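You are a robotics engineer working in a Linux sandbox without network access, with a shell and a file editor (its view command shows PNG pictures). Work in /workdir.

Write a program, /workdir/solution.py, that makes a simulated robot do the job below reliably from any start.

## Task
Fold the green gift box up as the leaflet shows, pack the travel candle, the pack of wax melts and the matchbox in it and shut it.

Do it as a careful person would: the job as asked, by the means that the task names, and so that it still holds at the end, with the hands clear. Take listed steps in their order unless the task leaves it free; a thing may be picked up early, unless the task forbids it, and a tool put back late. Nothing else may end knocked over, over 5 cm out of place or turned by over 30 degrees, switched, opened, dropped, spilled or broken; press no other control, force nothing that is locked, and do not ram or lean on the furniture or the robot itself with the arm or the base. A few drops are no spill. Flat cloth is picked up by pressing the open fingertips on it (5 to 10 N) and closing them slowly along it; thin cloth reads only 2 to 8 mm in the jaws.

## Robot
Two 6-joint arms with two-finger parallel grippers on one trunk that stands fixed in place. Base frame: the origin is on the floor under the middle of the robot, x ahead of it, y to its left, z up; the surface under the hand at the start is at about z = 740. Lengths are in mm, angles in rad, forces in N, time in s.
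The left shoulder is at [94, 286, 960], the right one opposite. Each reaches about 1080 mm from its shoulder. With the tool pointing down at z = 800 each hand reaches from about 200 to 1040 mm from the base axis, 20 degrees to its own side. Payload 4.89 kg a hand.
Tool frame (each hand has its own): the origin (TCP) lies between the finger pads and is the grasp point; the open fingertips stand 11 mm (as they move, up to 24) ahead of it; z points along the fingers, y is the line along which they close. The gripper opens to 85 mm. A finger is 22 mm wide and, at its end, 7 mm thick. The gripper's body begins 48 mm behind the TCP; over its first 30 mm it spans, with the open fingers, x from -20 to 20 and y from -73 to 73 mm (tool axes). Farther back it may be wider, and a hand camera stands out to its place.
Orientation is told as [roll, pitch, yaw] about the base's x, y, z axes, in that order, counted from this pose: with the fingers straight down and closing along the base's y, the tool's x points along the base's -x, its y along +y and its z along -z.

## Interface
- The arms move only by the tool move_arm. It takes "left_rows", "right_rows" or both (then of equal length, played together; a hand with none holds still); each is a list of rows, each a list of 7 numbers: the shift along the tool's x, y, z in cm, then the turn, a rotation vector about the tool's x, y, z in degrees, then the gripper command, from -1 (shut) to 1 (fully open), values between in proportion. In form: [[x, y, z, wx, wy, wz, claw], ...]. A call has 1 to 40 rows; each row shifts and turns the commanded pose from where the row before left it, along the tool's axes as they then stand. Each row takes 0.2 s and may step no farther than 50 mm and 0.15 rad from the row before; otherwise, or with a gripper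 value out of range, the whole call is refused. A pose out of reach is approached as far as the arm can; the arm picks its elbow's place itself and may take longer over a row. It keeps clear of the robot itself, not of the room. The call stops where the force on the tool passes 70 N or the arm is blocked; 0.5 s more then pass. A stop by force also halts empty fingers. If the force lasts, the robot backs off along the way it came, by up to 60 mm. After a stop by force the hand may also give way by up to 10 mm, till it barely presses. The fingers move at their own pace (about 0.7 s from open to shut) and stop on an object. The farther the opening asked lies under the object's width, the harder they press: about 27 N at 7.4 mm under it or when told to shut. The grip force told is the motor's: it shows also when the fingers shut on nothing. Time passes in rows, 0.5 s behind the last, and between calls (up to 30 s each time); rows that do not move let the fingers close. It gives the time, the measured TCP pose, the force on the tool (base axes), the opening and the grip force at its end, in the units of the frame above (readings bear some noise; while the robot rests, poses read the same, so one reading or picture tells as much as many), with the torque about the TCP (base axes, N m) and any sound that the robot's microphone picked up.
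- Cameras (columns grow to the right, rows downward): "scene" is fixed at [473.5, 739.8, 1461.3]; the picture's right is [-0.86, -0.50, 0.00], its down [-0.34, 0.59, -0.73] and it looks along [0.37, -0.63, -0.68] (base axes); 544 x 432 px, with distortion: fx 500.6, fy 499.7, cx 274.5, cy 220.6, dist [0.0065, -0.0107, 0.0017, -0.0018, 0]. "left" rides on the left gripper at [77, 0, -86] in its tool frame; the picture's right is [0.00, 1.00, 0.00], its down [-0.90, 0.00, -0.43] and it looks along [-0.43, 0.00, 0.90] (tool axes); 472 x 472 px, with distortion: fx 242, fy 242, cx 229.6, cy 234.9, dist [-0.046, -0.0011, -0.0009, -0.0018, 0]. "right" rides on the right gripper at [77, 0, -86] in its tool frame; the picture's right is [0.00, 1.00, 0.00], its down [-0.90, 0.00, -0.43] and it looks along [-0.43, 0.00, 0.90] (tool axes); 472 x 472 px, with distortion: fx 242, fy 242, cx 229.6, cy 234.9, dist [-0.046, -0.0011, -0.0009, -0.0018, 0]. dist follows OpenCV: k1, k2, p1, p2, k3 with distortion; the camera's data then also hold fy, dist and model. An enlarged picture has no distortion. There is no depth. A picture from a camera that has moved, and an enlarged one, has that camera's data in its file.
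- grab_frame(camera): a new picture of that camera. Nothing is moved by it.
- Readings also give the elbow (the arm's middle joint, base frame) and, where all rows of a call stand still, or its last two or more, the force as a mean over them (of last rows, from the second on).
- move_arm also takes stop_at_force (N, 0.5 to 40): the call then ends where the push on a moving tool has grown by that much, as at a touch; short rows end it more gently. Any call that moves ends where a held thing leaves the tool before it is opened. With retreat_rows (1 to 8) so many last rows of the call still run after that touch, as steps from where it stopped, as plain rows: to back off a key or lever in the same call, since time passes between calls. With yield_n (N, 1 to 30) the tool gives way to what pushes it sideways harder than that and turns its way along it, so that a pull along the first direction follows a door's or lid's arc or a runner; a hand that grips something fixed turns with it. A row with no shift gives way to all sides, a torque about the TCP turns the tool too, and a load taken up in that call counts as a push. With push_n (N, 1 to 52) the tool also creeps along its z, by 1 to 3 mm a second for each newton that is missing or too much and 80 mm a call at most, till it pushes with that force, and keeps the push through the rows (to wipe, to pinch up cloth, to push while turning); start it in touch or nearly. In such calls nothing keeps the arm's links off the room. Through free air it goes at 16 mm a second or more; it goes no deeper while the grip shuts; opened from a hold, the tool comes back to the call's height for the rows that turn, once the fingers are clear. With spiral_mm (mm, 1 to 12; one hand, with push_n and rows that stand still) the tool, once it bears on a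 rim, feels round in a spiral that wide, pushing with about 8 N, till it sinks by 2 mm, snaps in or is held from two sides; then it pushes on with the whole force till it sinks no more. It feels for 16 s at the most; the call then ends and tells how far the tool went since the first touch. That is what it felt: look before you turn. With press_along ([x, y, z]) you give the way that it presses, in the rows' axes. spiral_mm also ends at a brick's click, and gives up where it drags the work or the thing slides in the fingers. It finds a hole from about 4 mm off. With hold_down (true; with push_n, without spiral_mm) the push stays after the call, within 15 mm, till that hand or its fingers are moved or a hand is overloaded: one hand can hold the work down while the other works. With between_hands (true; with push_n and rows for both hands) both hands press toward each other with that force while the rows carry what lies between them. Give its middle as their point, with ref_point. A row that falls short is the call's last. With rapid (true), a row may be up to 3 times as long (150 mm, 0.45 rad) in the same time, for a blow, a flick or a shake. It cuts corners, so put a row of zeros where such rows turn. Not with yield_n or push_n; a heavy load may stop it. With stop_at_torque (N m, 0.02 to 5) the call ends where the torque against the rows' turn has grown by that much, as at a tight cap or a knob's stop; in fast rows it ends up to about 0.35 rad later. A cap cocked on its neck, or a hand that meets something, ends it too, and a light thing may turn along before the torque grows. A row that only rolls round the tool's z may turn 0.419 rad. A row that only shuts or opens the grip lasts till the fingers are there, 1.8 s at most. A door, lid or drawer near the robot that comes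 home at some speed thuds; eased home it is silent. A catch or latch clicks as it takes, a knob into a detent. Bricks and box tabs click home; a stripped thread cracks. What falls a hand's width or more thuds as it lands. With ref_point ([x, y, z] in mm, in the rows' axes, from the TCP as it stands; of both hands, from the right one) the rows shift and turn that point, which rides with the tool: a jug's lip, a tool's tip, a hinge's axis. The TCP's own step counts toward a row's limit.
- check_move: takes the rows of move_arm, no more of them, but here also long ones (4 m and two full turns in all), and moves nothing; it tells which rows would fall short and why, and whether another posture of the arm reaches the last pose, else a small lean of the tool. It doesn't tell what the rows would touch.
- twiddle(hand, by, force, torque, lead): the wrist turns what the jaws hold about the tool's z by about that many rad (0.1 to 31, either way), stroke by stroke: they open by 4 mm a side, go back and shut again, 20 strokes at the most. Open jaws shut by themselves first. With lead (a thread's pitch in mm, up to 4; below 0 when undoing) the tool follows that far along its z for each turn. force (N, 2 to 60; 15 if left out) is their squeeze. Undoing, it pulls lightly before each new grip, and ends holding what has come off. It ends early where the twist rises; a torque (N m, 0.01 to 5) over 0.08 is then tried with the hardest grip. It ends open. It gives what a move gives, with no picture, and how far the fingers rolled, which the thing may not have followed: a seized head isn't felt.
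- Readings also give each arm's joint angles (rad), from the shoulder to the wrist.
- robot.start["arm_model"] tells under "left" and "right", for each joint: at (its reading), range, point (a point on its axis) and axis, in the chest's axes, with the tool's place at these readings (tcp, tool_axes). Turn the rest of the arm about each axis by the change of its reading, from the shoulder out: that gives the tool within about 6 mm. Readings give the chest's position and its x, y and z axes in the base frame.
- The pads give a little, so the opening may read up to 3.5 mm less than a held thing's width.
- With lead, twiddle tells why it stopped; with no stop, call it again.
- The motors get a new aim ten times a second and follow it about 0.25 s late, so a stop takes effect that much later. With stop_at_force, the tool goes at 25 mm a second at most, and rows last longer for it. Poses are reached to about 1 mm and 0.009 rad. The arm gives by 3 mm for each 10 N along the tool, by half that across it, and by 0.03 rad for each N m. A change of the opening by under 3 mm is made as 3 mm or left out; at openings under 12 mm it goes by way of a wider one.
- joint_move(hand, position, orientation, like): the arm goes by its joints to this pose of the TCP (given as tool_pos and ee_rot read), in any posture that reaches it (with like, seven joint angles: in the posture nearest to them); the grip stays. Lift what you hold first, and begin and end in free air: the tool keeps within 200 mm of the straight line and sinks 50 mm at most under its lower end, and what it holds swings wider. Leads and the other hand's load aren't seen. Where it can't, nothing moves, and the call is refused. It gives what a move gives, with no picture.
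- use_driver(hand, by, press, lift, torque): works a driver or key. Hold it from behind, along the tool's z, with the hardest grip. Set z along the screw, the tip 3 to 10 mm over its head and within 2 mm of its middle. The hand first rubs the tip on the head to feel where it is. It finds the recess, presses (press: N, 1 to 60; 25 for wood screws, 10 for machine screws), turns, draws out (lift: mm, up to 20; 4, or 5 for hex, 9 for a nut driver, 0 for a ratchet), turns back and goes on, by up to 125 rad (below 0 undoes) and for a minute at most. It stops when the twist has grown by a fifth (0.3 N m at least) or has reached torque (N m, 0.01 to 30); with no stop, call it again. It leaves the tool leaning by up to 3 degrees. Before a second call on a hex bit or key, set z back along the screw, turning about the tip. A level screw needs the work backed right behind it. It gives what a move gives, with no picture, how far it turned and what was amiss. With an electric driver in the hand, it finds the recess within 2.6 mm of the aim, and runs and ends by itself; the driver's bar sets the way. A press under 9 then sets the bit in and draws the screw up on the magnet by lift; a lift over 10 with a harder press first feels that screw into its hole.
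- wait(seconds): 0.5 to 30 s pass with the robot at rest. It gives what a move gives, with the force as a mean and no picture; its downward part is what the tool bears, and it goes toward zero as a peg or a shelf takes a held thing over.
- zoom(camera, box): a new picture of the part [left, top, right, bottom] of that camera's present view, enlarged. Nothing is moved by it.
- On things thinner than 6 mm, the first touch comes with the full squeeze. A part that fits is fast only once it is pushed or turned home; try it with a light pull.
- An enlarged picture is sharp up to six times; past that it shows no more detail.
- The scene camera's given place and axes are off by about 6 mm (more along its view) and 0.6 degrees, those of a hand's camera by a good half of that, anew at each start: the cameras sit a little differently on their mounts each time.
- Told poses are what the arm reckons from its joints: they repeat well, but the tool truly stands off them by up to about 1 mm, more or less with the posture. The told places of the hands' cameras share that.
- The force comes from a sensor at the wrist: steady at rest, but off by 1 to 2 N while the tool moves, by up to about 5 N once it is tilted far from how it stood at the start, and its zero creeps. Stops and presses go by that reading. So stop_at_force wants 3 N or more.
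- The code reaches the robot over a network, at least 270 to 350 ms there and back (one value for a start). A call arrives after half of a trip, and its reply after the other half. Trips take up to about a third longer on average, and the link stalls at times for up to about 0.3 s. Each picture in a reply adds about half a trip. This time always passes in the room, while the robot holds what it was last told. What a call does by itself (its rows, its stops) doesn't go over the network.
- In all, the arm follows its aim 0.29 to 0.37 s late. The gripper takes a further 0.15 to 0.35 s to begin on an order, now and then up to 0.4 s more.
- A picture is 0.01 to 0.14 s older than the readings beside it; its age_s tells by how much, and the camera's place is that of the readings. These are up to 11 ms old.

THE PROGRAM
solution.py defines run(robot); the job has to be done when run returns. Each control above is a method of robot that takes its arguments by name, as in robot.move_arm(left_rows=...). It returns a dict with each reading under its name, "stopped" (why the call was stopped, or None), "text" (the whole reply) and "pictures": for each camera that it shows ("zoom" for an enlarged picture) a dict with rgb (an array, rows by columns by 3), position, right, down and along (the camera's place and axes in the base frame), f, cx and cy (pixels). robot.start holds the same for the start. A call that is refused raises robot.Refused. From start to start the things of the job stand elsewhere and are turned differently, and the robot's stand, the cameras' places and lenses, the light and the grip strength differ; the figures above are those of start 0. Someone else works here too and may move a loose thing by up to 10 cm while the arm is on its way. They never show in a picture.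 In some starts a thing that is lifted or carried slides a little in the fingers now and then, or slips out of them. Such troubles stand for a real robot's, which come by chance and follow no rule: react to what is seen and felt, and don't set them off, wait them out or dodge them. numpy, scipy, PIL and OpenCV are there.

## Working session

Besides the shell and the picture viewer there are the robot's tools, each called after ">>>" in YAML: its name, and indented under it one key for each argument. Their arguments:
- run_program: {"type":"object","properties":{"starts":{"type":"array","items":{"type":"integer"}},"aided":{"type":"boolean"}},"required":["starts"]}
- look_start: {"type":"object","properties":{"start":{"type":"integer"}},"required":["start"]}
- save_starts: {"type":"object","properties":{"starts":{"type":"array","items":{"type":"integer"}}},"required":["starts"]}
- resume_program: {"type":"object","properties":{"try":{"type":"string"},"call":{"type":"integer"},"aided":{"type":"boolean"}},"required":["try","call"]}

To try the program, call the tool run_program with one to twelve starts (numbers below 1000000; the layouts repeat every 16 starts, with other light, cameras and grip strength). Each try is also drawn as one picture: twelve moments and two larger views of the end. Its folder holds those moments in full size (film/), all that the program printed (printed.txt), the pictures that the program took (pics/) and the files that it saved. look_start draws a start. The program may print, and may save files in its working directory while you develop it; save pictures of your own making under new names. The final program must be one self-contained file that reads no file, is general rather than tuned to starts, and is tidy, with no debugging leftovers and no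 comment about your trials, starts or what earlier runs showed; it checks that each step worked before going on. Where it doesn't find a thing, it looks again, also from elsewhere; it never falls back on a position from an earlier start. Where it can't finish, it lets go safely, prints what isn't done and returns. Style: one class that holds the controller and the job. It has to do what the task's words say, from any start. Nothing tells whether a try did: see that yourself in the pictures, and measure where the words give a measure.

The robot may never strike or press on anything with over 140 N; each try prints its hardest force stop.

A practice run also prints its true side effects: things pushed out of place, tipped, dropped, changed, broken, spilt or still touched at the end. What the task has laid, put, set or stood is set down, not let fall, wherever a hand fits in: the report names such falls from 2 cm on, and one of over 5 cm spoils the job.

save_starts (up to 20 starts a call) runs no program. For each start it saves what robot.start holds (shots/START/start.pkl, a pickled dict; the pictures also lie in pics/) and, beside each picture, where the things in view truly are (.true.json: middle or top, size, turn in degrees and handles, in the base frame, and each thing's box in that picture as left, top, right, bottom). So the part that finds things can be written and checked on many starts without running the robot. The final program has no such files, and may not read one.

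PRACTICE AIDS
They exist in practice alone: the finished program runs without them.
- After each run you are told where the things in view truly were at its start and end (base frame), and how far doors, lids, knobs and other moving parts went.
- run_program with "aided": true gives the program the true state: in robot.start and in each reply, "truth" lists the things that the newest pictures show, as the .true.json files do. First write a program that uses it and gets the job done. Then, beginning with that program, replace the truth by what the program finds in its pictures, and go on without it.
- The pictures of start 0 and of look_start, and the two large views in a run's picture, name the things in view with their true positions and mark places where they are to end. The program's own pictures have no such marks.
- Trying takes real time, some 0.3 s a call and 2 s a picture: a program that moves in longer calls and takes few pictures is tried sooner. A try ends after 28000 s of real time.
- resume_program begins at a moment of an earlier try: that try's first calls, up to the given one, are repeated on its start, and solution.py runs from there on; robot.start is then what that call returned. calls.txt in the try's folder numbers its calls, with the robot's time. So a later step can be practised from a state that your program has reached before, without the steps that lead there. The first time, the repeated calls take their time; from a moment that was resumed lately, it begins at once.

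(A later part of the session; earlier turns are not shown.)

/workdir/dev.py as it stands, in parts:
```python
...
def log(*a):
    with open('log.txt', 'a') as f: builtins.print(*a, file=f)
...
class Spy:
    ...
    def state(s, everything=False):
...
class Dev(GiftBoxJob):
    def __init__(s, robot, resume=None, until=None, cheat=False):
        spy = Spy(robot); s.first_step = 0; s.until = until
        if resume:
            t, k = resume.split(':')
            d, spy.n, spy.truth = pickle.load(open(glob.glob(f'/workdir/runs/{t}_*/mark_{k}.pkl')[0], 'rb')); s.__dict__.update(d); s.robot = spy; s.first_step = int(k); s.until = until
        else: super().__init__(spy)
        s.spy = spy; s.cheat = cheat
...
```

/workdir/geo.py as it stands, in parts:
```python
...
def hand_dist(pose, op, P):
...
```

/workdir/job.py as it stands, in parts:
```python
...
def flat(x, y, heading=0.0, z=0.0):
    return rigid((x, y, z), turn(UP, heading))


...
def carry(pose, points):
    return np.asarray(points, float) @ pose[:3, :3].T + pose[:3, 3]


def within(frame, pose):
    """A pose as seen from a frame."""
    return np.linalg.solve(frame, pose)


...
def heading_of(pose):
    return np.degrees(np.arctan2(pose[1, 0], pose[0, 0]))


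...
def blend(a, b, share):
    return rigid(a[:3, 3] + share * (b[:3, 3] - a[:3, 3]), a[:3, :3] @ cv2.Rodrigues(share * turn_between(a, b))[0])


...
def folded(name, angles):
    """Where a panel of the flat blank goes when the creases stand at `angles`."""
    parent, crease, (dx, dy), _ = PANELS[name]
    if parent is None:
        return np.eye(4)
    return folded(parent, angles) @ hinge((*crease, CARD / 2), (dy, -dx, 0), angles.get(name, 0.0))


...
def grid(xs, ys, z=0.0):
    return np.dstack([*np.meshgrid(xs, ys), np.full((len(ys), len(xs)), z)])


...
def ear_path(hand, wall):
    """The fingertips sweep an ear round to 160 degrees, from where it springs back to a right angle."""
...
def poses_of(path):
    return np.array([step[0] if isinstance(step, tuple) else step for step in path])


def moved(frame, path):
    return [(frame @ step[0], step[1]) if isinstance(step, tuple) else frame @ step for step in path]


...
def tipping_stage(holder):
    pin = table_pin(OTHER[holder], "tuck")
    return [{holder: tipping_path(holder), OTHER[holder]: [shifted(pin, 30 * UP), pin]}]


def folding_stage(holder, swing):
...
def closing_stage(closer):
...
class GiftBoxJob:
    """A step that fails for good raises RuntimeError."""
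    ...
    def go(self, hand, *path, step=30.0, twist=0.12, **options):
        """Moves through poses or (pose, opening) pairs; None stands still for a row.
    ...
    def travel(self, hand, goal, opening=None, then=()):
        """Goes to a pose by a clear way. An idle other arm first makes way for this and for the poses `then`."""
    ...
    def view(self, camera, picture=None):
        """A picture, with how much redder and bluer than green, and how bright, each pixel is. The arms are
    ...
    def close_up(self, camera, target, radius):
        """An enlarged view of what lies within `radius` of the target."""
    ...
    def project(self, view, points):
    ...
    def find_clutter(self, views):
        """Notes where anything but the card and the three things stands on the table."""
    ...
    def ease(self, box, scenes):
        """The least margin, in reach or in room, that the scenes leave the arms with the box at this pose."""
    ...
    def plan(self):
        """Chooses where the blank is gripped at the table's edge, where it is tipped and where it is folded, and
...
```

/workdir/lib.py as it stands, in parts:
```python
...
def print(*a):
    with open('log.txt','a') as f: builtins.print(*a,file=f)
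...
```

```bash
cd /workdir; for n in 3 8; do echo "---- $n"; cut -c1-200 runs/033_start$n/log.txt; done
```

```text
---- 3
=== 0 find the blank and the things: call 0 t=0
[1] travel<look L box@780,157,741,42,0 matchbox@910,-184,748,138,0 melts@1047,-182,749,122,0 candle@991,484,753,-35,0
   spot[5] True candle [-0.8 -1.7] melts [0.4 2.6] -2 matchbox [-0.8  1.2] -4
   fit[7] 2v q=0.67 err 2.4,-2.8,-0.5
FAIL RuntimeError('the table has no place where both hands can fold the box') ['g:62', 'survey:1156', 'plan:69', 'plan:1131']
---- 8
=== 0 find the blank and the things: call 0 t=0
[1] travel<look L box@754,198,741,-150,0 matchbox@623,-9,748,17,0 melts@800,-167,749,-13,0 candle@1022,209,753,-24,0
[2] close_up<look pillar candle@813,-417,795,135,0
   spot[5] True candle [-1.5  1.8] melts [-4.1  0.8] 0 matchbox [-3.9 -0.6] -0
   fit[7] 2v q=0.86 err -0.4,-4.1,-0.0
table -135.2 d=279 ends [-600.6  642.9] clutter 2898 blank (87,108,-15) edge (179,26,0) tip (239,0,30) work (239,105,45) right left 0
=== 1 take up the blank: call 7 t=13
   spot[8] False candle [-1.5  1.8] melts [-4.1  0.8] 0 matchbox [-3.9 -0.6] -0
[9] travel<take R leaflet@1095,-111,873,-139,0
   spot[10] True melts [-3.4  1.4] 0
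[13] set_jaw<take R o=39.6 
[14] take<put_aside R STOP in row 3 (right hand): the held thing left the tool; t 
   spot[18] True melts [-3.5  1.7] 0
[21] set_jaw<take R o=39.6 
[22] take<put_aside R melts@800,-166,784,-13,0
[23] travel<put_aside R melts@786,-244,784,-13,0
[24] set_down<put_aside R melts@786,-245,758,-13,0
[25] set_down<put_aside R STOP in row 8 (right hand): the force on the tool changed b melts@786,-244,749,-13,0
   spot[30] True matchbox [-4.1 -0.4] 0
[33] set_jaw<take R o=36.0 
[34] take<put_aside R matchbox@623,-8,784,17,0
[35] travel<put_aside R matchbox@539,-171,784,17,0
[36] set_down<put_aside R matchbox@539,-171,758,17,0
[37] set_down<put_aside R STOP in row 8 (right hand): the force on the tool changed b matchbox@539,-171,749,17,0
[43] press<drag L F=[-3.1  0.9  9. ] 
[44] press<drag L F=[ 3.5 -1.1  7.6] box@640,205,741,-137,0
   fit[48] 2v q=0.64 err -8.3,-1.1,-0.1
[51] press<drag L F=[-1.8  0.6  7.3] 
[52] press<drag L F=[1.5 3.1 8.3] box@626,189,741,-136,0
   fit[56] 2v q=0.62 err -7.7,-1.2,0.6
   fit[71] 7v q=1.00 err -1.1,-0.8,0.2 F 0/0
[74] press<pin L F=[ 0.2 -1.4 11.2] 
   fit[77] 2v q=0.98 err -0.6,-0.4,0.1 F -2/0
[80] set_jaw<grip_card R o=2.0 F=29
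[82] take_blank<_run_code R F=49
=== 2 raise the front and back walls: call 82 t=164
[84] slide_to<raise_walls R box@569,170,741,-104,0
   fit[87] 2v q=1.01 err -1.8,0.4,0.2
[90] press<pin L F=[-3.7 -1.  20.5] 
[91] raise_walls<_run_code R B=138 F=-2 box@660,145,777,-104,138
[93] raise_walls<_run_code R B=78 F=11 box@611,158,796,-105,79
[96] slide_to<raise_walls R box@685,94,795,-91,80
[97] raise_walls<_run_code R B=67 F=90 box@642,95,741,-91,0
[98] raise_walls<_run_code R STOP in row 4 (right hand): the force on the tool changed b 
   fit[105] 3v q=1.00 err -1.7,0.9,0.1 B 68/67 LID -0/0
[106] raise_walls<_run_code R B=47 F=141
[107] wait<raise_walls Lfe=-4 Rfe=-4
[108] raise_walls<_run_code R B=59 F=90 Lfe=-1 Rfe=-1
=== 3 fold the ears in: call 108 t=268
[110] sweep<fold_ears L B=63 Lbe=160 Lw=19
[112] sweep<fold_ears L Lbe=96
[115] sweep<fold_ears L Lfe=155
[117] sweep<fold_ears L Lfe=93
   fit[121] 2v q=0.97 err -1.9,0.1,-0.8 B 61/62 LID 2/-1 Lw 21/nan Lbe 100/96 Lfe 90/93
[124] set_jaw<grip_card L o=2.0 
[128] sweep<fold_ears R Rbe=162 Rw=9
[130] sweep<fold_ears R Rbe=98
[133] sweep<fold_ears R Rfe=155
[135] sweep<fold_ears R Rfe=93
   fit[139] 2v q=0.97 err -0.3,0.3,-0.0 B 62/64 LID 2/-1 Rw 11/nan Rbe 91/97 Rfe 90/93
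=== 4 raise the side walls and roll the inner walls in: call 139 t=389
[141] raise_side_wall<fold_side_walls L Ro=53 box@641,54,816,-91,54
[143] raise_side_wall<fold_side_walls L box@641,95,741,-91,0
   fit[146] 2v q=1.03 err -0.2,-0.5,-0.2 Ro 27/nan B 62/65 LID 3/-1
[148] raise_side_wall<fold_side_walls R Ro=90
[150] raise_side_wall<fold_side_walls R Ro=49
[152] set_jaw<withdraw L F=85
   fit[156] 2v q=1.04 err -1.4,0.1,-0.3 B 62/65 LID 3/-1 F 86/85 Ro 50/49
[159] set_jaw<grip_card L o=2.0 Lbe=90
[160] fold_side_walls<_run_code L B=90
[161] roll_inner_wall<fold_side_walls R Lbe=92 Ri=12 Ro=90 Rt=74 Rw=118 box@637,98,741,-94,0
[162] roll_inner_wall<fold_side_walls R Rbe=95 Rfe=90 Ri=41 Rt=101 Rw=154
[163] roll_inner_wall<fold_side_walls R Ri=49 Rw=147
[164] roll_inner_wall<fold_side_walls R Ri=56 Rw=142
[165] roll_inner_wall<fold_side_walls R Rbe=90 Ri=72 Rt=95 Rw=136
[166] roll_inner_wall<fold_side_walls R Ri=104 Rt=76 Rw=127
[167] set_jaw<roll_inner_wall R o=6.8 
[168] set_jaw<withdraw R Lbe=87 Ri=98 Rt=81 Rw=120 box@645,93,741,-88,0
[169] withdraw<fold_side_walls R Rw=86 box@649,91,741,-86,0
[172] set_jaw<grip_card R F=[-5.5 -5.7  1.9] o=7.1 box@647,97,741,-89,0
[173] set_jaw<withdraw L Lbe=90 box@652,98,741,-91,0
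[175] make_way<raise_side_wall L LID=-6
[176] raise_side_wall<fold_side_walls R box@653,138,816,-91,54
[178] raise_side_wall<fold_side_walls R box@653,97,741,-91,0
   fit[181] 2v q=0.88 err -0.2,-0.1,-0.3 Lo 27/nan B 87/89 LID -3/-6
[183] raise_side_wall<fold_side_walls L Li=-7 Lo=85 Lt=-9 Lw=52
[185] raise_side_wall<fold_side_walls L Li=1 Lo=48 Lt=1
[187] roll_inner_wall<fold_side_walls L Lbe=98 Lfe=100 Li=13 Lo=91 Lt=72 Lw=76
[188] roll_inner_wall<fold_side_walls L Lbe=94 Lfe=93 Li=56 Lt=88 Lw=134
[189] roll_inner_wall<fold_side_walls L Lbe=90 Li=62 Lw=126
[190] roll_inner_wall<fold_side_walls L Lfe=90 Li=71 Lw=122
[191] roll_inner_wall<fold_side_walls L STOP in row 3 (left hand): the held thing left the tool; th Li=88 Lt=80 Lw=118
[193] roll_inner_wall<fold_side_walls L Li=106 Lt=74 Lw=111
[194] set_jaw<roll_inner_wall L o=6.5 
[196] withdraw<fold_side_walls L Lw=76
[199] travel<look L B=83
   fit[202] 2v q=0.73 err -0.3,0.2,-0.4 B 92/nan LID -18/-7 Lt 90/75 Rt 90/83
[203] travel<lock_wall L box@653,97,748,-91,7
[204] lock_wall<fold_side_walls L Li=104 box@670,93,741,-99,0
[205] press<lock_wall L F=[-2.9 -0.4 11.6] Li=96 Lt=83
[207] travel<lock_wall L box@674,93,741,-102,0
[209] press<lock_wall L F=[-4.1  0.6 16.3] 
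[213] press<lock_wall L F=[-0.7 -0.8 12.3] 
[215] travel<lock_wall R box@676,92,749,-103,9
[216] lock_wall<fold_side_walls R box@702,92,741,-93,0
[217] press<lock_wall R F=[-2.   0.2 11. ] Ri=95 Rt=84
[220] lock_wall<fold_side_walls R box@720,94,741,-86,0
[221] press<lock_wall R F=[-2.8 -0.4 15.2] 
FAIL RuntimeError('the right side wall does not lock') ['g:62', 'fold_side_walls:1562', 'lock_wall:1576']
```

```bash
cd /workdir; grep -h "sweep\|Lw\|Rw" runs/032_start0/log.txt runs/032_start2/log.txt | cut -c1-160; cat geo.py | head -70; ls runs/033_start8 runs/033_start8/film | head -80
```

```text
[103] sweep<fold_ears L B=63 Lbe=159
[105] sweep<fold_ears L Lbe=95
[108] sweep<fold_ears L Lfe=155
[110] sweep<fold_ears L Lfe=93
   fit[114] 2v q=1.00 err 0.1,0.7,-0.0 B 62/62 LID -0/-0 Lw 1/0 Lbe 90/95 Lfe 90/93
[121] sweep<fold_ears R Rbe=160
[123] sweep<fold_ears R Rbe=96
[126] sweep<fold_ears R Rfe=156
[128] sweep<fold_ears R Rfe=93
   fit[132] 2v q=1.01 err -0.2,1.0,-0.1 B 63/63 LID -0/-0 Rw 0/-1 Rbe 91/96 Rfe 90/93
[70] sweep<fold_ears R B=63 Rbe=161 Rw=7
[72] sweep<fold_ears R Rbe=96
[75] sweep<fold_ears R Rfe=155
[77] sweep<fold_ears R Rfe=93
   fit[81] 2v q=0.96 err -0.2,1.3,-0.2 B 63/63 LID -1/-1 Rw 8/7 Rbe 91/96 Rfe 90/93
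[88] sweep<fold_ears L Lbe=162 Lw=9
[90] sweep<fold_ears L Lbe=97
[93] sweep<fold_ears L Lfe=155
[95] sweep<fold_ears L Lfe=93
   fit[99] 2v q=1.00 err -1.2,0.2,0.1 B 62/62 LID 0/-1 Lw 11/9 Lbe 103/97 Lfe 90/93
"""dev: clearance of the hand model to the panels"""
from job import *
np.set_printoptions(precision=1, suppress=True, linewidth=200)
def samples(name, step=2.5):
    o = np.array(PANELS[name][3], 'f4'); lo, hi = o.min(0), o.max(0)
    P = [(x, y) for x in np.arange(lo[0], hi[0], step*2) for y in np.arange(lo[1], hi[1], step*2) if cv2.pointPolygonTest(o, (float(x), float(y)), False) >= 0]
    for a, b in zip(o, np.roll(o, -1, 0)): P += list(np.linspace(a, b, int(np.linalg.norm(a-b)/step)+2))
    P = np.array(P); return np.c_[P, np.full(len(P), CARD/2)]
S = {n: samples(n) for n in PANELS}
def boxd(P, lo, hi):
    d = np.maximum(np.array(lo)-P, P-np.array(hi)); return np.linalg.norm(np.maximum(d, 0), axis=1)+np.minimum(d.max(1), 0)
def hand_dist(pose, op, P):
    Q = carry(np.linalg.inv(pose), P); t = tip_ahead(op); h = op/2; A = Q.copy(); A[:, 1] = np.abs(A[:, 1])
    parts = {'pad': boxd(A, (-11, h, t-37.5), (11, h+5.8, t)), 'backing': boxd(A, (-7, h+5, t-42), (7, h+13, t-6.5))}
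    a, b = vec(h+13, t-46), vec(57+op*.14, -66); L = b-a; s = np.clip((A[:, 1:]-a)@L/(L@L), 0, 1)
    dl = np.linalg.norm(A[:, 1:]-a-s[:, None]*L, axis=1)-7; dx = np.abs(A[:, 0])-19
    parts['link'] = np.hypot(np.maximum(dl, 0), np.maximum(dx, 0))+np.minimum(np.maximum(dl, dx), 0)
    parts['palm'] = boxd(A, (-20, -50, -90), (20, 45, -48))
    r = np.hypot(Q[:, 0], Q[:, 1])-40; dz = np.maximum(Q[:, 2]+83, -315-Q[:, 2]); parts['body'] = np.hypot(np.maximum(r, 0), np.maximum(dz, 0))+np.minimum(np.maximum(r, dz), 0)
    parts['cam'] = boxd(Q, (30, -13, -117), (97, 13, -83)); parts['block'] = boxd(Q, (-55, -17, -120), (-30, 17, -83))
    k = min(parts, key=lambda k: parts[k].min()); return parts[k].min(), k
TABLE = np.array([(x, y, 0) for x in range(-400, 401, 5) for y in range(-400, 401, 5)], float)
def report(tag, pose, op, angles, near=8, skip=(), frame=np.eye(4)):
    out = []
    for n in PANELS:
        if n in skip: continue
        d, k = hand_dist(pose, op, carry(frame@folded(n, angles), S[n]))
        if d < near: out.append(f'{n}:{k} {d:.0f}')
    d, k = hand_dist(pose, op, TABLE)
    if d < near: out.append(f'table:{k} {d:.0f}')
    print(tag, ' | '.join(out))
runs/033_start8:
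calls.txt
film
film.png
log.txt
mark_0.pkl
mark_1.pkl
mark_2.pkl
mark_3.pkl
mark_4.pkl
pics
printed.txt
solution.py
v_105_box.pkl
v_10_thing.pkl
v_121_box.pkl
v_139_box.pkl
v_146_box.pkl
v_156_box.pkl
v_181_box.pkl
v_18_thing.pkl
v_202_box.pkl
v_30_thing.pkl
v_48_box.pkl
v_56_box.pkl
v_5_survey.pkl
v_5_thing.pkl
v_71_box.pkl
v_77_box.pkl
v_87_box.pkl
v_8_thing.pkl

runs/033_start8/film:
00_0s.png
01_21s.png
02_45s.png
03_70s.png
04_98s.png
05_132s.png
06_179s.png
07_238s.png
08_317s.png
09_406s.png
10_511s.png
11_621s.png
```

```bash
cd /workdir; cat > /tmp/s3.py <<'E'
import sys,glob,pickle; sys.path.insert(0,'/workdir')
from job import *
import job
def mkjob(n):
    class R: pass
    r=R(); r.start=pickle.load(open(f'/workdir/shots/{n}/start.pkl','rb')); return GiftBoxJob(r)
ims=[]
for run in sys.argv[1:]:
    j=mkjob(int(run.split('start')[1])%16)
    views,mount,truth,table,ends,box,things=pickle.load(open(glob.glob(f'/workdir/runs/{run}/v_*_survey.pkl')[0],'rb'))
    for v in views: v['colour']=v['colour'].astype('f4')
    j.table,j.ends,j.box,j.things=table,ends,box,things
    j.find_clutter(views)
    print(run,heading_of(table),table[:2,3],ends,j.clutter.n,[v['camera'] for v in views])
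    pts=carry(table,grid(np.arange(ends[0]-50,ends[1]+50,2.5),np.arange(750,-50,-2.5)))
    row=[]
    for v in views[-3:]:
        im=cv2.remap(v['rgb'],j.project(v,pts).astype('f4'),None,cv2.INTER_LINEAR).copy()
        for x,y in j.clutter.data: cv2.circle(im,(int((x-ends[0]+50)/2.5),int((750-y)/2.5)),0,(255,0,255),-1)
        row.append(cv2.resize(im,(520,320)))
    ims.append(np.hstack(row))
cv2.imwrite('/tmp/a.png',np.vstack(ims)[...,::-1])
E
python3 /tmp/s3.py 033_start3 033_start1 033_start8
```

```text
033_start3 -90.59115600585936 [635.32275391 209.56338501] [-588.42343072  630.48680249] 2693 ['scene', 'right', 'left', 'left', 'right', 'scene']
033_start1 -90.00000000000001 [585.  320.5] [-469.5  725.5] 3025 ['scene', 'right', 'left', 'left', 'right', 'scene']
033_start8 -134.0359764099121 [737.82061768 340.00888062] [-600.60949163  642.89145235] 2898 ['scene', 'right', 'left', 'left', 'right', 'scene']
```

View /tmp/a.png

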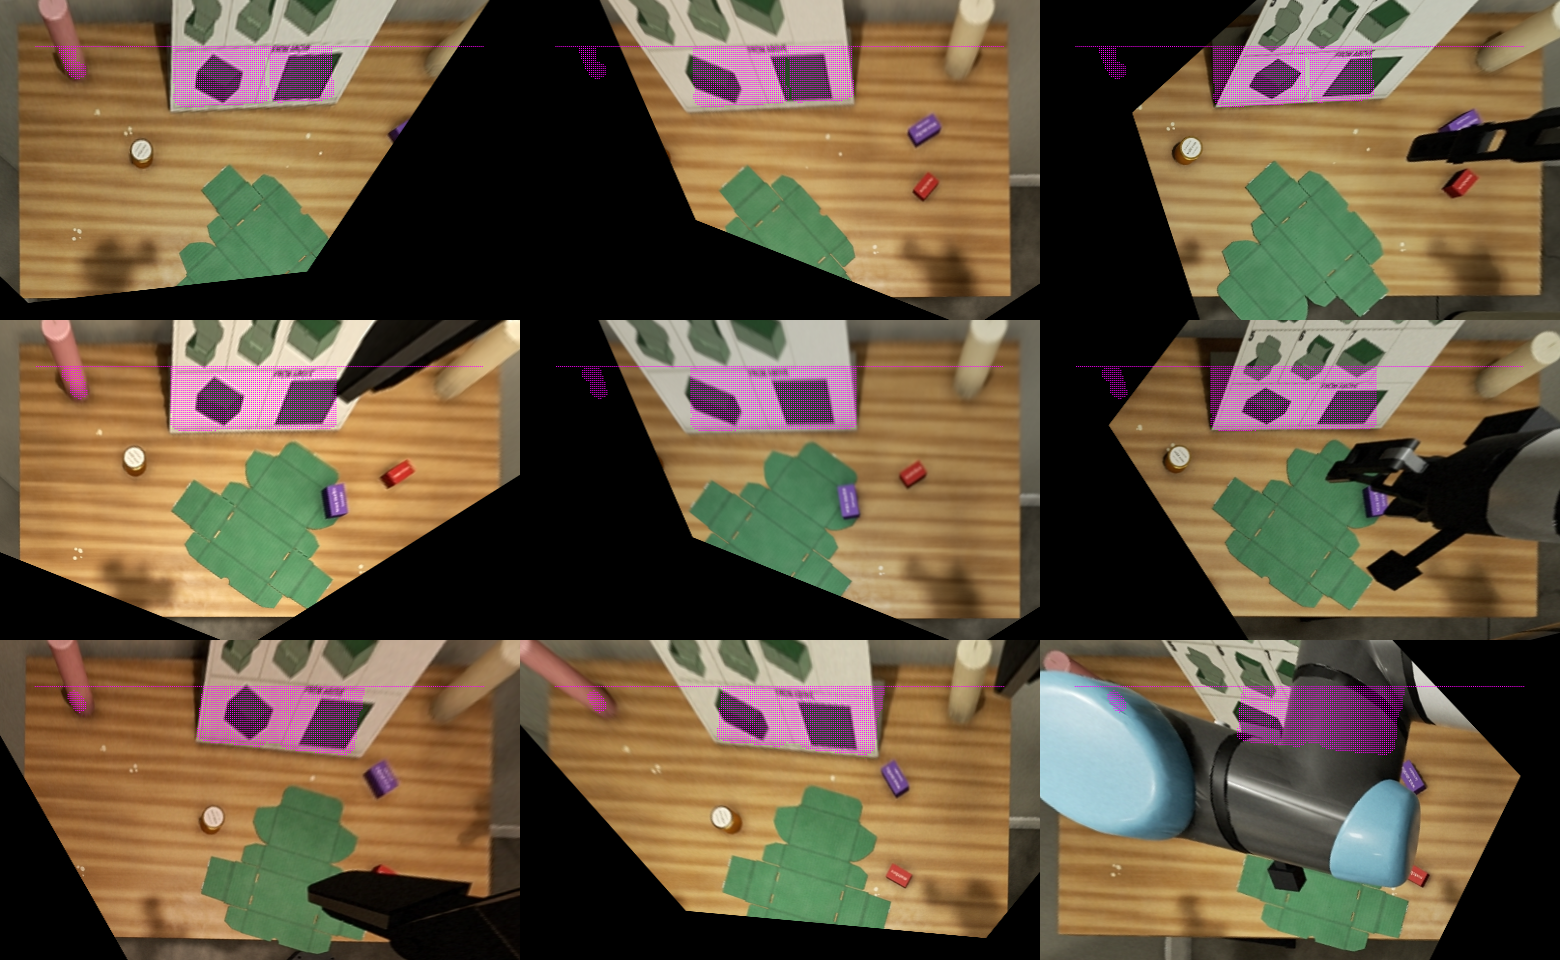

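```bash
cd /workdir; cat /tmp/p2.py; cat > /tmp/s4.py <<'E'
import sys,glob,pickle; sys.path.insert(0,'/workdir')
from job import *
np.set_printoptions(precision=1, suppress=True, linewidth=200)
def mkjob(n):
    class R: pass
    r=R(); r.start=pickle.load(open(f'/workdir/shots/{n}/start.pkl','rb')); return GiftBoxJob(r)
run='033_start3'
j=mkjob(3)
views,mount,truth,table,ends,box,things=pickle.load(open(glob.glob(f'/workdir/runs/{run}/v_*_survey.pkl')[0],'rb'))
for v in views: v['colour']=v['colour'].astype('f4')
j.table,j.ends,j.box,j.things=table,ends,box,things
j.find_clutter(views)
bp=j.best_place
def spy(stages,places):
    r=bp(stages,places); print(len(places),r[0],None if r[1] is None else (within(j.table,r[1])[:2,3],heading_of(within(j.table,r[1]))),r[2]); return r
j.best_place=spy
t0=j.table
for dy in (0,5,10,15):
    j.table=t0@flat(0,dy); print('dy',dy, j.table[:2,3]@j.table[:2,1])
    try: j.plan()
    except RuntimeError as e: print(e)
E
python3 /tmp/s4.py
```

```text
import sys,pickle,time; sys.path.insert(0,'/workdir')
from job import *
class R: pass
def mk(n):
    r=R(); r.start=s=pickle.load(open(f'/workdir/shots/{n}/start.pkl','rb')); j=GiftBoxJob(r)
    V=[j.view(c,p) for c,p in s['pictures'].items()]; j.find_table(V); j.box=j.find_blank(V); return j
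S=lambda sc:[{h:poses_of(p) for h,p in x.items()} for x in sc]
if __name__=='__main__':
  for n in map(int,sys.argv[1:]):
    j=mk(n); print(n,'ends',j.ends,'bases',[carry(np.linalg.inv(j.table),ARM_BASE*(1,-SIDE[h],1)).round() for h in HANDS],'blank',within(j.table,j.box)[:2,3].round())
    for label,st,ys,hs in [('edge'+h,edge_stage(h),[HALF_Y-OVERHANG],[0]) for h in HANDS]+[('tip'+h,tipping_stage(h),[-30,0,40],range(-90,91,15)) for h in HANDS]+[('fold'+h,folding_stage(h),[85,105,135],range(-90,106,15)) for h in HANDS]+[('close'+h,closing_stage(h),[85,105,135],range(-90,106,15)) for h in HANDS]:
        st=S(st); res=[]
        for x in np.arange(j.ends[0]+200,j.ends[1]-200,50):
            for y in ys:
                for hd in hs:
                    res.append((j.ease(j.table@flat(x,y,hd),st),round(x),y,hd))
        res.sort(reverse=True); print(' ',label,sum(r[0]>3 for r in res),[(round(r[0]) if np.isfinite(r[0]) else None,*r[1:]) for r in res[:6]])
dy 0 633.12678138141
9750 1.7430853600240905 (array([ 71.6, 105. ]), np.float64(5.019680549954843e-20)) ('left', 30)
1068 5.710016605443785 (array([101.6, -30. ]), np.float64(5.019680549954843e-20)) 0
25 0.0 (array([71.6, 25.6]), np.float64(5.019680549954843e-20)) 0
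9750 6.115778641571107 (array([131.6,  90. ]), np.float64(5.019680549954843e-20)) ('left', 0)
1068 4.697039306417202 (array([161.6, -30. ]), np.float64(-7.499999999999999)) 0
25 0.0 (array([131.6,  25.6]), np.float64(5.019680549954843e-20)) 0
dy 5 638.1267813814101
9750 1.7430853600240903 (array([ 71.6, 105. ]), np.float64(5.019680549954843e-20)) ('left', 30)
1068 8.264025372456672 (array([251.6, -30. ]), np.float64(7.499999999999999)) 0
25 0.0 (array([71.6, 25.6]), np.float64(5.019680549954843e-20)) 0
9750 inf None None
dy 10 643.12678138141
9750 1.7430853600240903 (array([ 71.6, 105. ]), np.float64(5.019680549954843e-20)) ('left', 30)
1068 inf None None
25 0.0 (array([71.6, 25.6]), np.float64(5.019680549954843e-20)) 0
9750 inf None None
the table has no place where both hands can fold the box
dy 15 648.12678138141
9750 1.7430853600240908 (array([ 71.6, 105. ]), np.float64(5.019680549954843e-20)) ('left', 30)
1068 inf None None
25 0.0 (array([71.6, 25.6]), np.float64(5.019680549954843e-20)) 0
9750 inf None None
the table has no place where both hands can fold the box
```

```bash
cd /workdir; cat >> /tmp/s4.py <<'E'
print('-----')
j.table=t0@flat(0,12)
S=lambda sc:[{h:poses_of(p) for h,p in x.items()} for x in sc]
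for holder in HANDS:
    st=S(tipping_stage(holder))[0]; res=[]
    for x in np.arange(-400,400,30):
      for y in (0,-30,30,60,-50):
        for hd in np.arange(-90,91,7.5):
            pose=flat(x,y,hd)
            if carry(pose,[(-30, HALF_Y,0), (30, HALF_Y,0), (-62, 255,0), (62, 255,0)])[:,1].min()<5: continue
            b=j.table@pose
            m=[j.ease(b,[{h:st[h]}]) for h in (holder,OTHER[holder])]
            res.append((min(m),x,y,hd,m))
    res.sort(key=lambda r:-r[0]); 
    for r in res[:8]: print(holder,r[1:4],np.array(r[4]),j.ease(j.table@flat(*r[1:4]),[st]))
for holder in HANDS:
    st=S(folding_stage(holder,0)+closing_stage('left'))
    for x,y,hd in ((131,90,0),(70,90,0),(0,90,0),(130,90,15),(70,105,0)):
        print(holder,x,y,hd,np.array([j.ease(j.table@flat(x,y,hd),[s]) for s in st]))
E
sed -i 's/^for dy in (0,5,10,15):/for dy in ():/' /tmp/s4.py; python3 /tmp/s4.py
```

```text
-----
left (np.int64(-400), 0, np.float64(-52.5)) [-inf  28.] -inf
left (np.int64(-400), 0, np.float64(-45.0)) [-inf -inf] -inf
left (np.int64(-400), 0, np.float64(-37.5)) [-inf -inf] -inf
left (np.int64(-400), 0, np.float64(-30.0)) [-inf -inf] -inf
left (np.int64(-400), 0, np.float64(-22.5)) [-inf -inf] -inf
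left (np.int64(-400), 0, np.float64(-15.0)) [-inf -inf] -inf
left (np.int64(-400), 0, np.float64(-7.5)) [-inf -inf] -inf
left (np.int64(-400), 0, np.float64(0.0)) [-inf -inf] -inf
right (np.int64(-400), 0, np.float64(-52.5)) [-inf -inf] -inf
right (np.int64(-400), 0, np.float64(-45.0)) [-inf -inf] -inf
right (np.int64(-400), 0, np.float64(-37.5)) [-inf -inf] -inf
right (np.int64(-400), 0, np.float64(-30.0)) [-inf -inf] -inf
right (np.int64(-400), 0, np.float64(-22.5)) [-inf -inf] -inf
right (np.int64(-400), 0, np.float64(-15.0)) [-inf -inf] -inf
right (np.int64(-400), 0, np.float64(-7.5)) [-inf -inf] -inf
right (np.int64(-400), 0, np.float64(0.0)) [-inf -inf] -inf
left 131 90 0 [ 28. -inf  28.  28.  28.  28.  28.  28.  28.  28.  28.  28.  28.  28.  28.  28.]
left 70 90 0 [ 28. -inf  28.  28.  28.  28.  28.  28.  28.  28.  28.  28.  28.  28.  28.  28.]
left 0 90 0 [ 28. -inf  28.  28.  28.  28.  28.  28.  28.  28.  28.  28.  28.  28.  28.  28.]
left 130 90 15 [ 28.  28.  28.  28.  28.  28.  28.  28.  28.  28.  28.  28. -inf  28.  28.  28.]
left 70 105 0 [ 28. -inf  28.  28.  28.  28.  28.  28.  28.  28.  28.  28.  28.  28.  28.  28.]
right 131 90 0 [-inf  28. -inf  28.  28.  28.  28.  28.  28.  28.  28.  28.  28.  28.  28.  28.]
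right 70 90 0 [-inf  28. -inf  28.  28.  28.  28.  28.  28.  28.  28.  28.  28.  28.  28.  28.]
right 0 90 0 [-inf  28. -inf  28.  28.  28.  28.  28.  28.  28.  28.  28.  28.  28.  28.  28.]
right 130 90 15 [-inf  28.  28.  28.  28.  28.  28.  28.  28.  28.  28.  28. -inf  28.  28.  28.]
right 70 105 0 [-inf  28. -inf  28.  28.  28.  28.  28.  28.  28.  28.  28.  28.  28.  28.  28.]
```

```bash
cd /workdir; cat > /tmp/g1.py <<'E'
import sys; sys.path.insert(0,'/workdir')
from geo import *
P=ear_path('right','back')
angs=[-35]+list(range(-35,161,15))
for B in (58,63,75,88):
    print('B',B)
    for k in range(len(P)-1):
        for s in (0,0.5):
            p=blend(P[k],P[k+1],s)
            W=carry(folded('right wing',{'back':B}),S['right wing'])
            d,part=hand_dist(p,0,W)
            F=folded('right wing',{'back':B})
            print(f'{angs[k]}:{part[:3]}{d:.0f}',end=' ')
    print()
for a,p in zip(angs,P): print(a,carry(p,(0,0,24)),p[:3,2].round(2),p[:3,0].round(2))
E
python3 /tmp/g1.py; sed -n 105,114p runs/033_start8/calls.txt | cut -c1-200
```

```text
B 58
-35:pad30 -35:lin22 -35:lin17 -35:lin20 -20:lin23 -20:lin24 -5:lin26 -5:lin27 10:lin28 10:lin28 25:lin28 25:lin27 40:lin29 40:lin30 55:lin33 55:lin35 70:lin38 70:lin40 85:bac41 85:bac41 100:bac41 100:bac40 115:bac39 115:bac38 130:bac37 130:bac36 145:lin35 145:lin33 
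B 63
-35:pad32 -35:lin25 -35:lin19 -35:lin22 -20:lin25 -20:lin27 -5:lin28 -5:lin29 10:lin30 10:lin29 25:lin28 25:lin27 40:lin27 40:lin26 55:lin28 55:lin28 70:lin31 70:lin32 85:lin34 85:lin35 100:lin35 100:lin35 115:lin34 115:lin33 130:lin32 130:lin30 145:lin29 145:lin27 
B 75
-35:pad40 -35:lin29 -35:blo20 -35:blo23 -20:blo27 -20:blo29 -5:blo31 -5:blo33 10:blo34 10:lin33 25:lin31 25:lin28 40:lin26 40:lin24 55:lin22 55:lin19 70:lin17 70:lin15 85:lin16 85:lin16 100:lin17 100:lin16 115:lin15 115:lin13 130:lin10 130:lin8 145:lin6 145:lin4 
B 88
-35:lin52 -35:lin36 -35:pal27 -35:lin29 -20:lin31 -20:lin32 -5:lin34 -5:lin34 10:blo34 10:lin34 25:lin33 25:lin31 40:lin28 40:lin25 55:lin22 55:lin18 70:lin14 70:lin10 85:lin6 85:lin0 100:lin-4 100:lin-6 115:lin-7 115:lin-7 130:lin-7 130:lin-7 145:lin-7 145:lin-7 
-35 [160.6  98.1  57. ] [-0.8 -0.1 -0.7] [ 0.7 -0.1 -0.8]
-35 [110.6  98.1  17. ] [-0.8 -0.1 -0.7] [ 0.7 -0.1 -0.8]
-20 [117.9  90.6  17. ] [-0.8 -0.1 -0.7] [ 0.7 -0.1 -0.8]
-5 [122.4  82.7  17. ] [-0.8 -0.1 -0.7] [ 0.7 -0.1 -0.8]
10 [124.1  74.4  17. ] [-0.8 -0.  -0.7] [ 0.7 -0.  -0.8]
25 [123.4  65.6  21. ] [-0.8  0.  -0.6] [ 0.6  0.  -0.8]
40 [120.9  55.8  25.9] [-0.8  0.  -0.6] [ 0.6  0.1 -0.8]
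55 [116.6  47.8  29.3] [-0.8  0.1 -0.6] [ 0.6  0.1 -0.8]
70 [109.1  41.9  31.9] [-0.8  0.1 -0.6] [ 0.6  0.2 -0.8]
85 [99.5 38.6 33.1] [-0.8  0.2 -0.6] [ 0.6  0.2 -0.7]
100 [90.8 37.9 33.3] [-0.7  0.2 -0.6] [ 0.7  0.3 -0.7]
115 [82.6 38.8 32.7] [-0.7  0.3 -0.7] [ 0.7  0.3 -0.6]
130 [74.1 40.7 31.2] [-0.6  0.3 -0.7] [ 0.8  0.3 -0.6]
145 [61.3 43.5 30.9] [-0.6  0.3 -0.7] [ 0.8  0.3 -0.6]
160 [49.3 47.4 31.3] [-0.6  0.3 -0.7] [ 0.8  0.3 -0.6]
105 238.2 s zoom
106 242.9 s move_arm
107 263.6 s wait
108 267.8 s move_arm
109 275.9 s move_arm
110 281.0 s move_arm
111 293.7 s wait
112 296.1 s move_arm
113 297.6 s move_arm
114 299.5 s move_arm
```

```bash
cd /workdir; sed -i "s#glob.glob(f'/workdir/runs/{t}_\*/mark_{k}.pkl')\[0\]#glob.glob(f'/workdir/runs/{t}*/mark_{k}.pkl')[0]#" dev.py; cat > solution.py <<'E'
from dev import *
def run(robot):
    j=Dev(robot,resume='033_start8:3'); s=j.spy
    hand='left'
    path=moved(j.box,ear_path(hand,'back'))
    j.travel(hand,path[0],0,then=path)
    j.view('scene'); log(s.state(True), sorted(s.fresh))
    for a,p in zip(range(-35,161,15),path[1:]):
        j.go(hand,p,step=12)
        log(a,{k:round(s.truth[k]['now']) for k in ('B','LID','Lbe','Lw')}, np.array(j.now['left_ft_force']))
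        if a in (-35,10,55,100): j.close_up('scene',carry(j.box,(-80,60,60)),150)
E
```

```text
(no output)
```

>>> resume_program:
  try: "033_start8"
  call: 108
  aided: true

```text
start 8: the program crashed; ended at 268 s after 0 calls; force stops 0; side effects: gift box front is still touched; picture: runs/034_start8/film.png
truly, at the start (base frame, mm): green gift box middle [754.0, 198.0, 741.0], turned -150.0 degrees; travel candle middle [1022.0, 209.0, 753.0], turned -24.0 degrees; green gift box inside top [756.0, 195.0, 742.0], turned -150.0 degrees; pack of wax melts middle [800.0, -167.0, 749.0], turned -13.0 degrees; matchbox middle [623.0, -9.0, 748.0], turned 17.0 degrees; green gift box front wall middle [712.0, 270.0, 741.0], turned to 0.0 degrees (shut 90.0, open 0.0); green gift box left front ear middle [809.0, 325.0, 741.0], turned to -0.0 degrees (shut 90.0, open 0.0); green gift box right front ear middle [616.0, 213.0, 741.0], turned to -0.0 degrees (shut 90.0, open 0.0); green gift box right lid wing middle [747.0, 1.0, 741.0], turned to 0.0 degrees (shut 90.0, open 0.0); green gift box left outer wall middle [858.0, 259.0, 741.0], turned to -0.0 degrees (shut 90.0, open 0.0); green gift box left wall top middle [886.0, 275.0, 741.0], turned to 0.0 degrees (shut 90.0, open 0.0); green gift box right back ear middle [698.0, 71.0, 741.0], turned to 0.0 degrees (shut 90.0, open 0.0); green gift box left inner wall middle [914.0, 291.0, 741.0], turned to 0.0 degrees (shut 90.0, open 0.0); green gift box right inner wall middle [594.0, 105.0, 741.0], turned to 0.0 degrees (shut 90.0, open 0.0); green gift box right outer wall middle [649.0, 138.0, 741.0], turned to -0.0 degrees (shut 90.0, open 0.0); green gift box right wall top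 middle [621.0, 121.0, 741.0], turned to 0.0 degrees (shut 90.0, open 0.0)
truly, at the end (base frame, mm): green gift box middle [642.0, 94.0, 741.0], turned -91.0 degrees; travel candle middle [1022.0, 209.0, 753.0], turned -24.0 degrees; green gift box inside top [646.0, 94.0, 742.0], turned -91.0 degrees; pack of wax melts middle [786.0, -244.0, 749.0], turned -13.0 degrees; matchbox middle [539.0, -171.0, 748.0], turned 17.0 degrees; green gift box front wall middle [588.0, 95.0, 771.0], turned to 90.1 degrees (shut 90.0, open 0.0); green gift box right front ear middle [586.0, -17.0, 769.0], turned to -1.3 degrees (shut 90.0, open 0.0); green gift box right outer wall middle [640.0, -27.0, 741.0], turned to 0.0 degrees (shut 90.0, open 0.0); green gift box right wall top middle [640.0, -59.0, 741.0], turned to 0.0 degrees (shut 90.0, open 0.0); green gift box back wall middle [711.0, 94.0, 767.0], turned to 58.8 degrees (shut 90.0, open 0.0); green gift box right back ear middle [709.0, -18.0, 765.0], turned to -0.0 degrees (shut 90.0, open 0.0); green gift box left front ear middle [589.0, 207.0, 769.0], turned to -1.3 degrees (shut 90.0, open 0.0); green gift box right inner wall middle [640.0, -91.0, 741.0], turned to 0.0 degrees (shut 90.0, open 0.0); green gift box lid middle [754.0, 93.0, 837.0], turned to -0.5 degrees (shut 90.0, open 0.0); green gift box left outer wall middle [643.0, 215.0, 741.0], turned to 0.1 degrees (shut 90.0, open 0.0); green gift box right lid wing middle [754.0, -11.0, 838.0], turned to -0.5 degrees (shut 90.0, open 0.0)
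truly, parts that move: green gift box front wall turns from 90 (shut) to 0 (open) degrees: 0 at the start, -2.4 to 141.4 on the way, 90.1 at the end; green gift box left front ear turns from 90 (shut) to 0 (open) degrees: -0 at the start, -4.2 to -0 on the way, -1.3 at the end; green gift box right front ear turns from 90 (shut) to 0 (open) degrees: -0 at the start, -4.2 to -0 on the way, -1.3 at the end; green gift box right lid wing turns from 90 (shut) to 0 (open) degrees: 0 at the start, -0.5 to 0.3 on the way, -0.5 at the end; green gift box left outer wall turns from 90 (shut) to 0 (open) degrees: -0 at the start, -0.1 to 0.7 on the way, 0.1 at the end; green gift box left wall top turns from 90 (shut) to 0 (open) degrees: 0 at the start, 0 to 0 on the way, -0 at the end; green gift box right back ear turns from 90 (shut) to 0 (open) degrees: 0 at the start, 0 to 0.4 on the way, -0 at the end; green gift box left inner wall turns from 90 (shut) to 0 (open) degrees: 0 at the start, 0 to 0 on the way, -0 at the end
Traceback (most recent call last):
  File "solution.py", line 1, in <module>
    from dev import *
ModuleNotFoundError: No module named 'dev'
```

```bash
cd /workdir; cat runs/033_start8/solution.py; sed -i "1i import sys; sys.path.insert(0,'/workdir')" solution.py
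```

```text
import sys; sys.path.insert(0,'/workdir')
from dev import *
def run(robot): Dev(robot, cheat=False).run()
```

>>> resume_program:
  try: "033_start8"
  call: 108
  aided: true

```text
start 8: the program ran to its end; ended at 295 s after 20 calls; force stops 0; side effects: gift box front is still touched; gift box left back ear is still touched; picture: runs/035_start8/film.png
truly, at the start (base frame, mm): green gift box middle [754.0, 198.0, 741.0], turned -150.0 degrees; travel candle middle [1022.0, 209.0, 753.0], turned -24.0 degrees; green gift box inside top [756.0, 195.0, 742.0], turned -150.0 degrees; pack of wax melts middle [800.0, -167.0, 749.0], turned -13.0 degrees; matchbox middle [623.0, -9.0, 748.0], turned 17.0 degrees; green gift box front wall middle [712.0, 270.0, 741.0], turned to 0.0 degrees (shut 90.0, open 0.0); green gift box left front ear middle [809.0, 325.0, 741.0], turned to -0.0 degrees (shut 90.0, open 0.0); green gift box right front ear middle [616.0, 213.0, 741.0], turned to -0.0 degrees (shut 90.0, open 0.0); green gift box right lid wing middle [747.0, 1.0, 741.0], turned to 0.0 degrees (shut 90.0, open 0.0); green gift box left outer wall middle [858.0, 259.0, 741.0], turned to -0.0 degrees (shut 90.0, open 0.0); green gift box left wall top middle [886.0, 275.0, 741.0], turned to 0.0 degrees (shut 90.0, open 0.0); green gift box right back ear middle [698.0, 71.0, 741.0], turned to 0.0 degrees (shut 90.0, open 0.0); green gift box left inner wall middle [914.0, 291.0, 741.0], turned to 0.0 degrees (shut 90.0, open 0.0); green gift box right inner wall middle [594.0, 105.0, 741.0], turned to 0.0 degrees (shut 90.0, open 0.0); green gift box right outer wall middle [649.0, 138.0, 741.0], turned to -0.0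 degrees (shut 90.0, open 0.0); green gift box right wall top middle [621.0, 121.0, 741.0], turned to 0.0 degrees (shut 90.0, open 0.0)
truly, at the end (base frame, mm): green gift box middle [641.0, 94.0, 741.0], turned -91.0 degrees; travel candle middle [1022.0, 209.0, 753.0], turned -24.0 degrees; green gift box inside top [645.0, 94.0, 742.0], turned -91.0 degrees; pack of wax melts middle [786.0, -244.0, 749.0], turned -13.0 degrees; matchbox middle [539.0, -171.0, 748.0], turned 17.0 degrees; green gift box left back ear middle [702.0, 159.0, 770.0], turned to 161.6 degrees (shut 90.0, open 0.0); green gift box front wall middle [588.0, 95.0, 771.0], turned to 90.2 degrees (shut 90.0, open 0.0); green gift box right front ear middle [586.0, -17.0, 769.0], turned to -1.3 degrees (shut 90.0, open 0.0); green gift box back wall middle [709.0, 93.0, 768.0], turned to 63.3 degrees (shut 90.0, open 0.0); green gift box left outer wall middle [643.0, 215.0, 741.0], turned to 0.1 degrees (shut 90.0, open 0.0); green gift box left lid wing middle [746.0, 197.0, 843.0], turned to 7.3 degrees (shut 90.0, open 0.0); green gift box right outer wall middle [640.0, -27.0, 741.0], turned to 0.3 degrees (shut 90.0, open 0.0); green gift box left front ear middle [589.0, 207.0, 769.0], turned to -1.3 degrees (shut 90.0, open 0.0); green gift box lid middle [746.0, 92.0, 841.0], turned to -0.9 degrees (shut 90.0, open 0.0); green gift box left wall top middle [644.0, 247.0, 741.0], turned to 0.0 degrees (shut 90.0, open 0.0); green gift box left inner wall middle [644.0, 279.0, 741.0], turned to -0.0 degrees (shut 90.0, open 0.0)
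truly, parts that move: green gift box front wall turns from 90 (shut) to 0 (open) degrees: 0 at the start, 0 to 94.1 on the way, 90.2 at the end; green gift box left front ear turns from 90 (shut) to 0 (open) degrees: -0 at the start, -1.3 to -0 on the way, -1.3 at the end; green gift box right front ear turns from 90 (shut) to 0 (open) degrees: -0 at the start, -1.3 to -0 on the way, -1.3 at the end; green gift box right lid wing turns from 90 (shut) to 0 (open) degrees: 0 at the start, -0.5 to 0 on the way, -0.5 at the end; green gift box left outer wall turns from 90 (shut) to 0 (open) degrees: -0 at the start, -0 to 0.1 on the way, 0.1 at the end; green gift box left wall top turns from 90 (shut) to 0 (open) degrees: 0 at the start, 0 to 0 on the way, 0 at the end; green gift box right back ear turns from 90 (shut) to 0 (open) degrees: 0 at the start, 0 to 0 on the way, -0 at the end; green gift box left inner wall turns from 90 (shut) to 0 (open) degrees: 0 at the start, 0 to 0 on the way, -0 at the end
```

```bash
cd /workdir; ./lg 60 220
```

```text
[109] travel<_run_code L B=59 F=90 box@641,94,741,-91,0 matchbox@539,-171,748,17,0 melts@786,-244,749,-13,0 candle@1022,209,753,-24,0
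B=59 F=90 Lfe=-1 Rfe=-1 ['B', 'F', 'Lbe', 'Lfe', 'Li', 'Lo', 'Lt', 'Lw', 'Rbe', 'Rfe', 'Ro', 'green gift box', 'inside', 'matchbox', 'pack of wax melts', 'travel candle']
-35 {'B': 59, 'LID': 0, 'Lbe': 0, 'Lw': 0} [ 3.4 -1.   0.1]
-20 {'B': 59, 'LID': 0, 'Lbe': 0, 'Lw': 0} [ 3.4 -1.6 -0.4]
-5 {'B': 61, 'LID': 0, 'Lbe': 2, 'Lw': 0} [ 3.4 -1.4 -0.3]
[115] _run_code<_run_module_as_main L B=70 Lbe=5
10 {'B': 70, 'LID': 0, 'Lbe': 5, 'Lw': 0} [ 3.9 -1.4 -0.4]
[117] _run_code<_run_module_as_main L B=76 Lbe=11
25 {'B': 76, 'LID': 0, 'Lbe': 11, 'Lw': 0} [ 3.8 -0.9 -1. ]
[118] _run_code<_run_module_as_main L B=84 Lbe=18
40 {'B': 84, 'LID': 0, 'Lbe': 18, 'Lw': 0} [ 3.8 -1.3 -0.5]
[119] _run_code<_run_module_as_main L F=93 Lbe=31 box@641,94,744,-90,3
55 {'B': 84, 'LID': 0, 'Lbe': 31, 'Lw': 0} [ 3.7 -0.7 -0.8]
[121] _run_code<_run_module_as_main L Lbe=52
70 {'B': 84, 'LID': 0, 'Lbe': 52, 'Lw': 0} [ 3.6  0.1 -0.5]
[122] _run_code<_run_module_as_main L Lbe=76
85 {'B': 84, 'LID': 0, 'Lbe': 76, 'Lw': 0} [ 3.3 -0.2 -0.8]
[123] _run_code<_run_module_as_main L Lbe=103
100 {'B': 85, 'LID': 0, 'Lbe': 103, 'Lw': 0} [ 3.4  0.3 -0.8]
[125] _run_code<_run_module_as_main L Lbe=110 Lw=9 box@643,91,743,-93,2
115 {'B': 83, 'LID': 0, 'Lbe': 110, 'Lw': 9} [ 2.3  3.6 -0.9]
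[126] _run_code<_run_module_as_main L B=72 F=90 Lbe=134 box@642,94,741,-91,0
130 {'B': 72, 'LID': -1, 'Lbe': 134, 'Lw': 7} [ 1.9 -0.3 -0.7]
[127] _run_code<_run_module_as_main L B=69 Lbe=148
145 {'B': 69, 'LID': -1, 'Lbe': 148, 'Lw': 7} [ 1.5 -0.2 -0.5]
[128] _run_code<_run_module_as_main L B=63 Lbe=162
160 {'B': 63, 'LID': -1, 'Lbe': 162, 'Lw': 7} [ 1.7 -0.3 -0.2]
```

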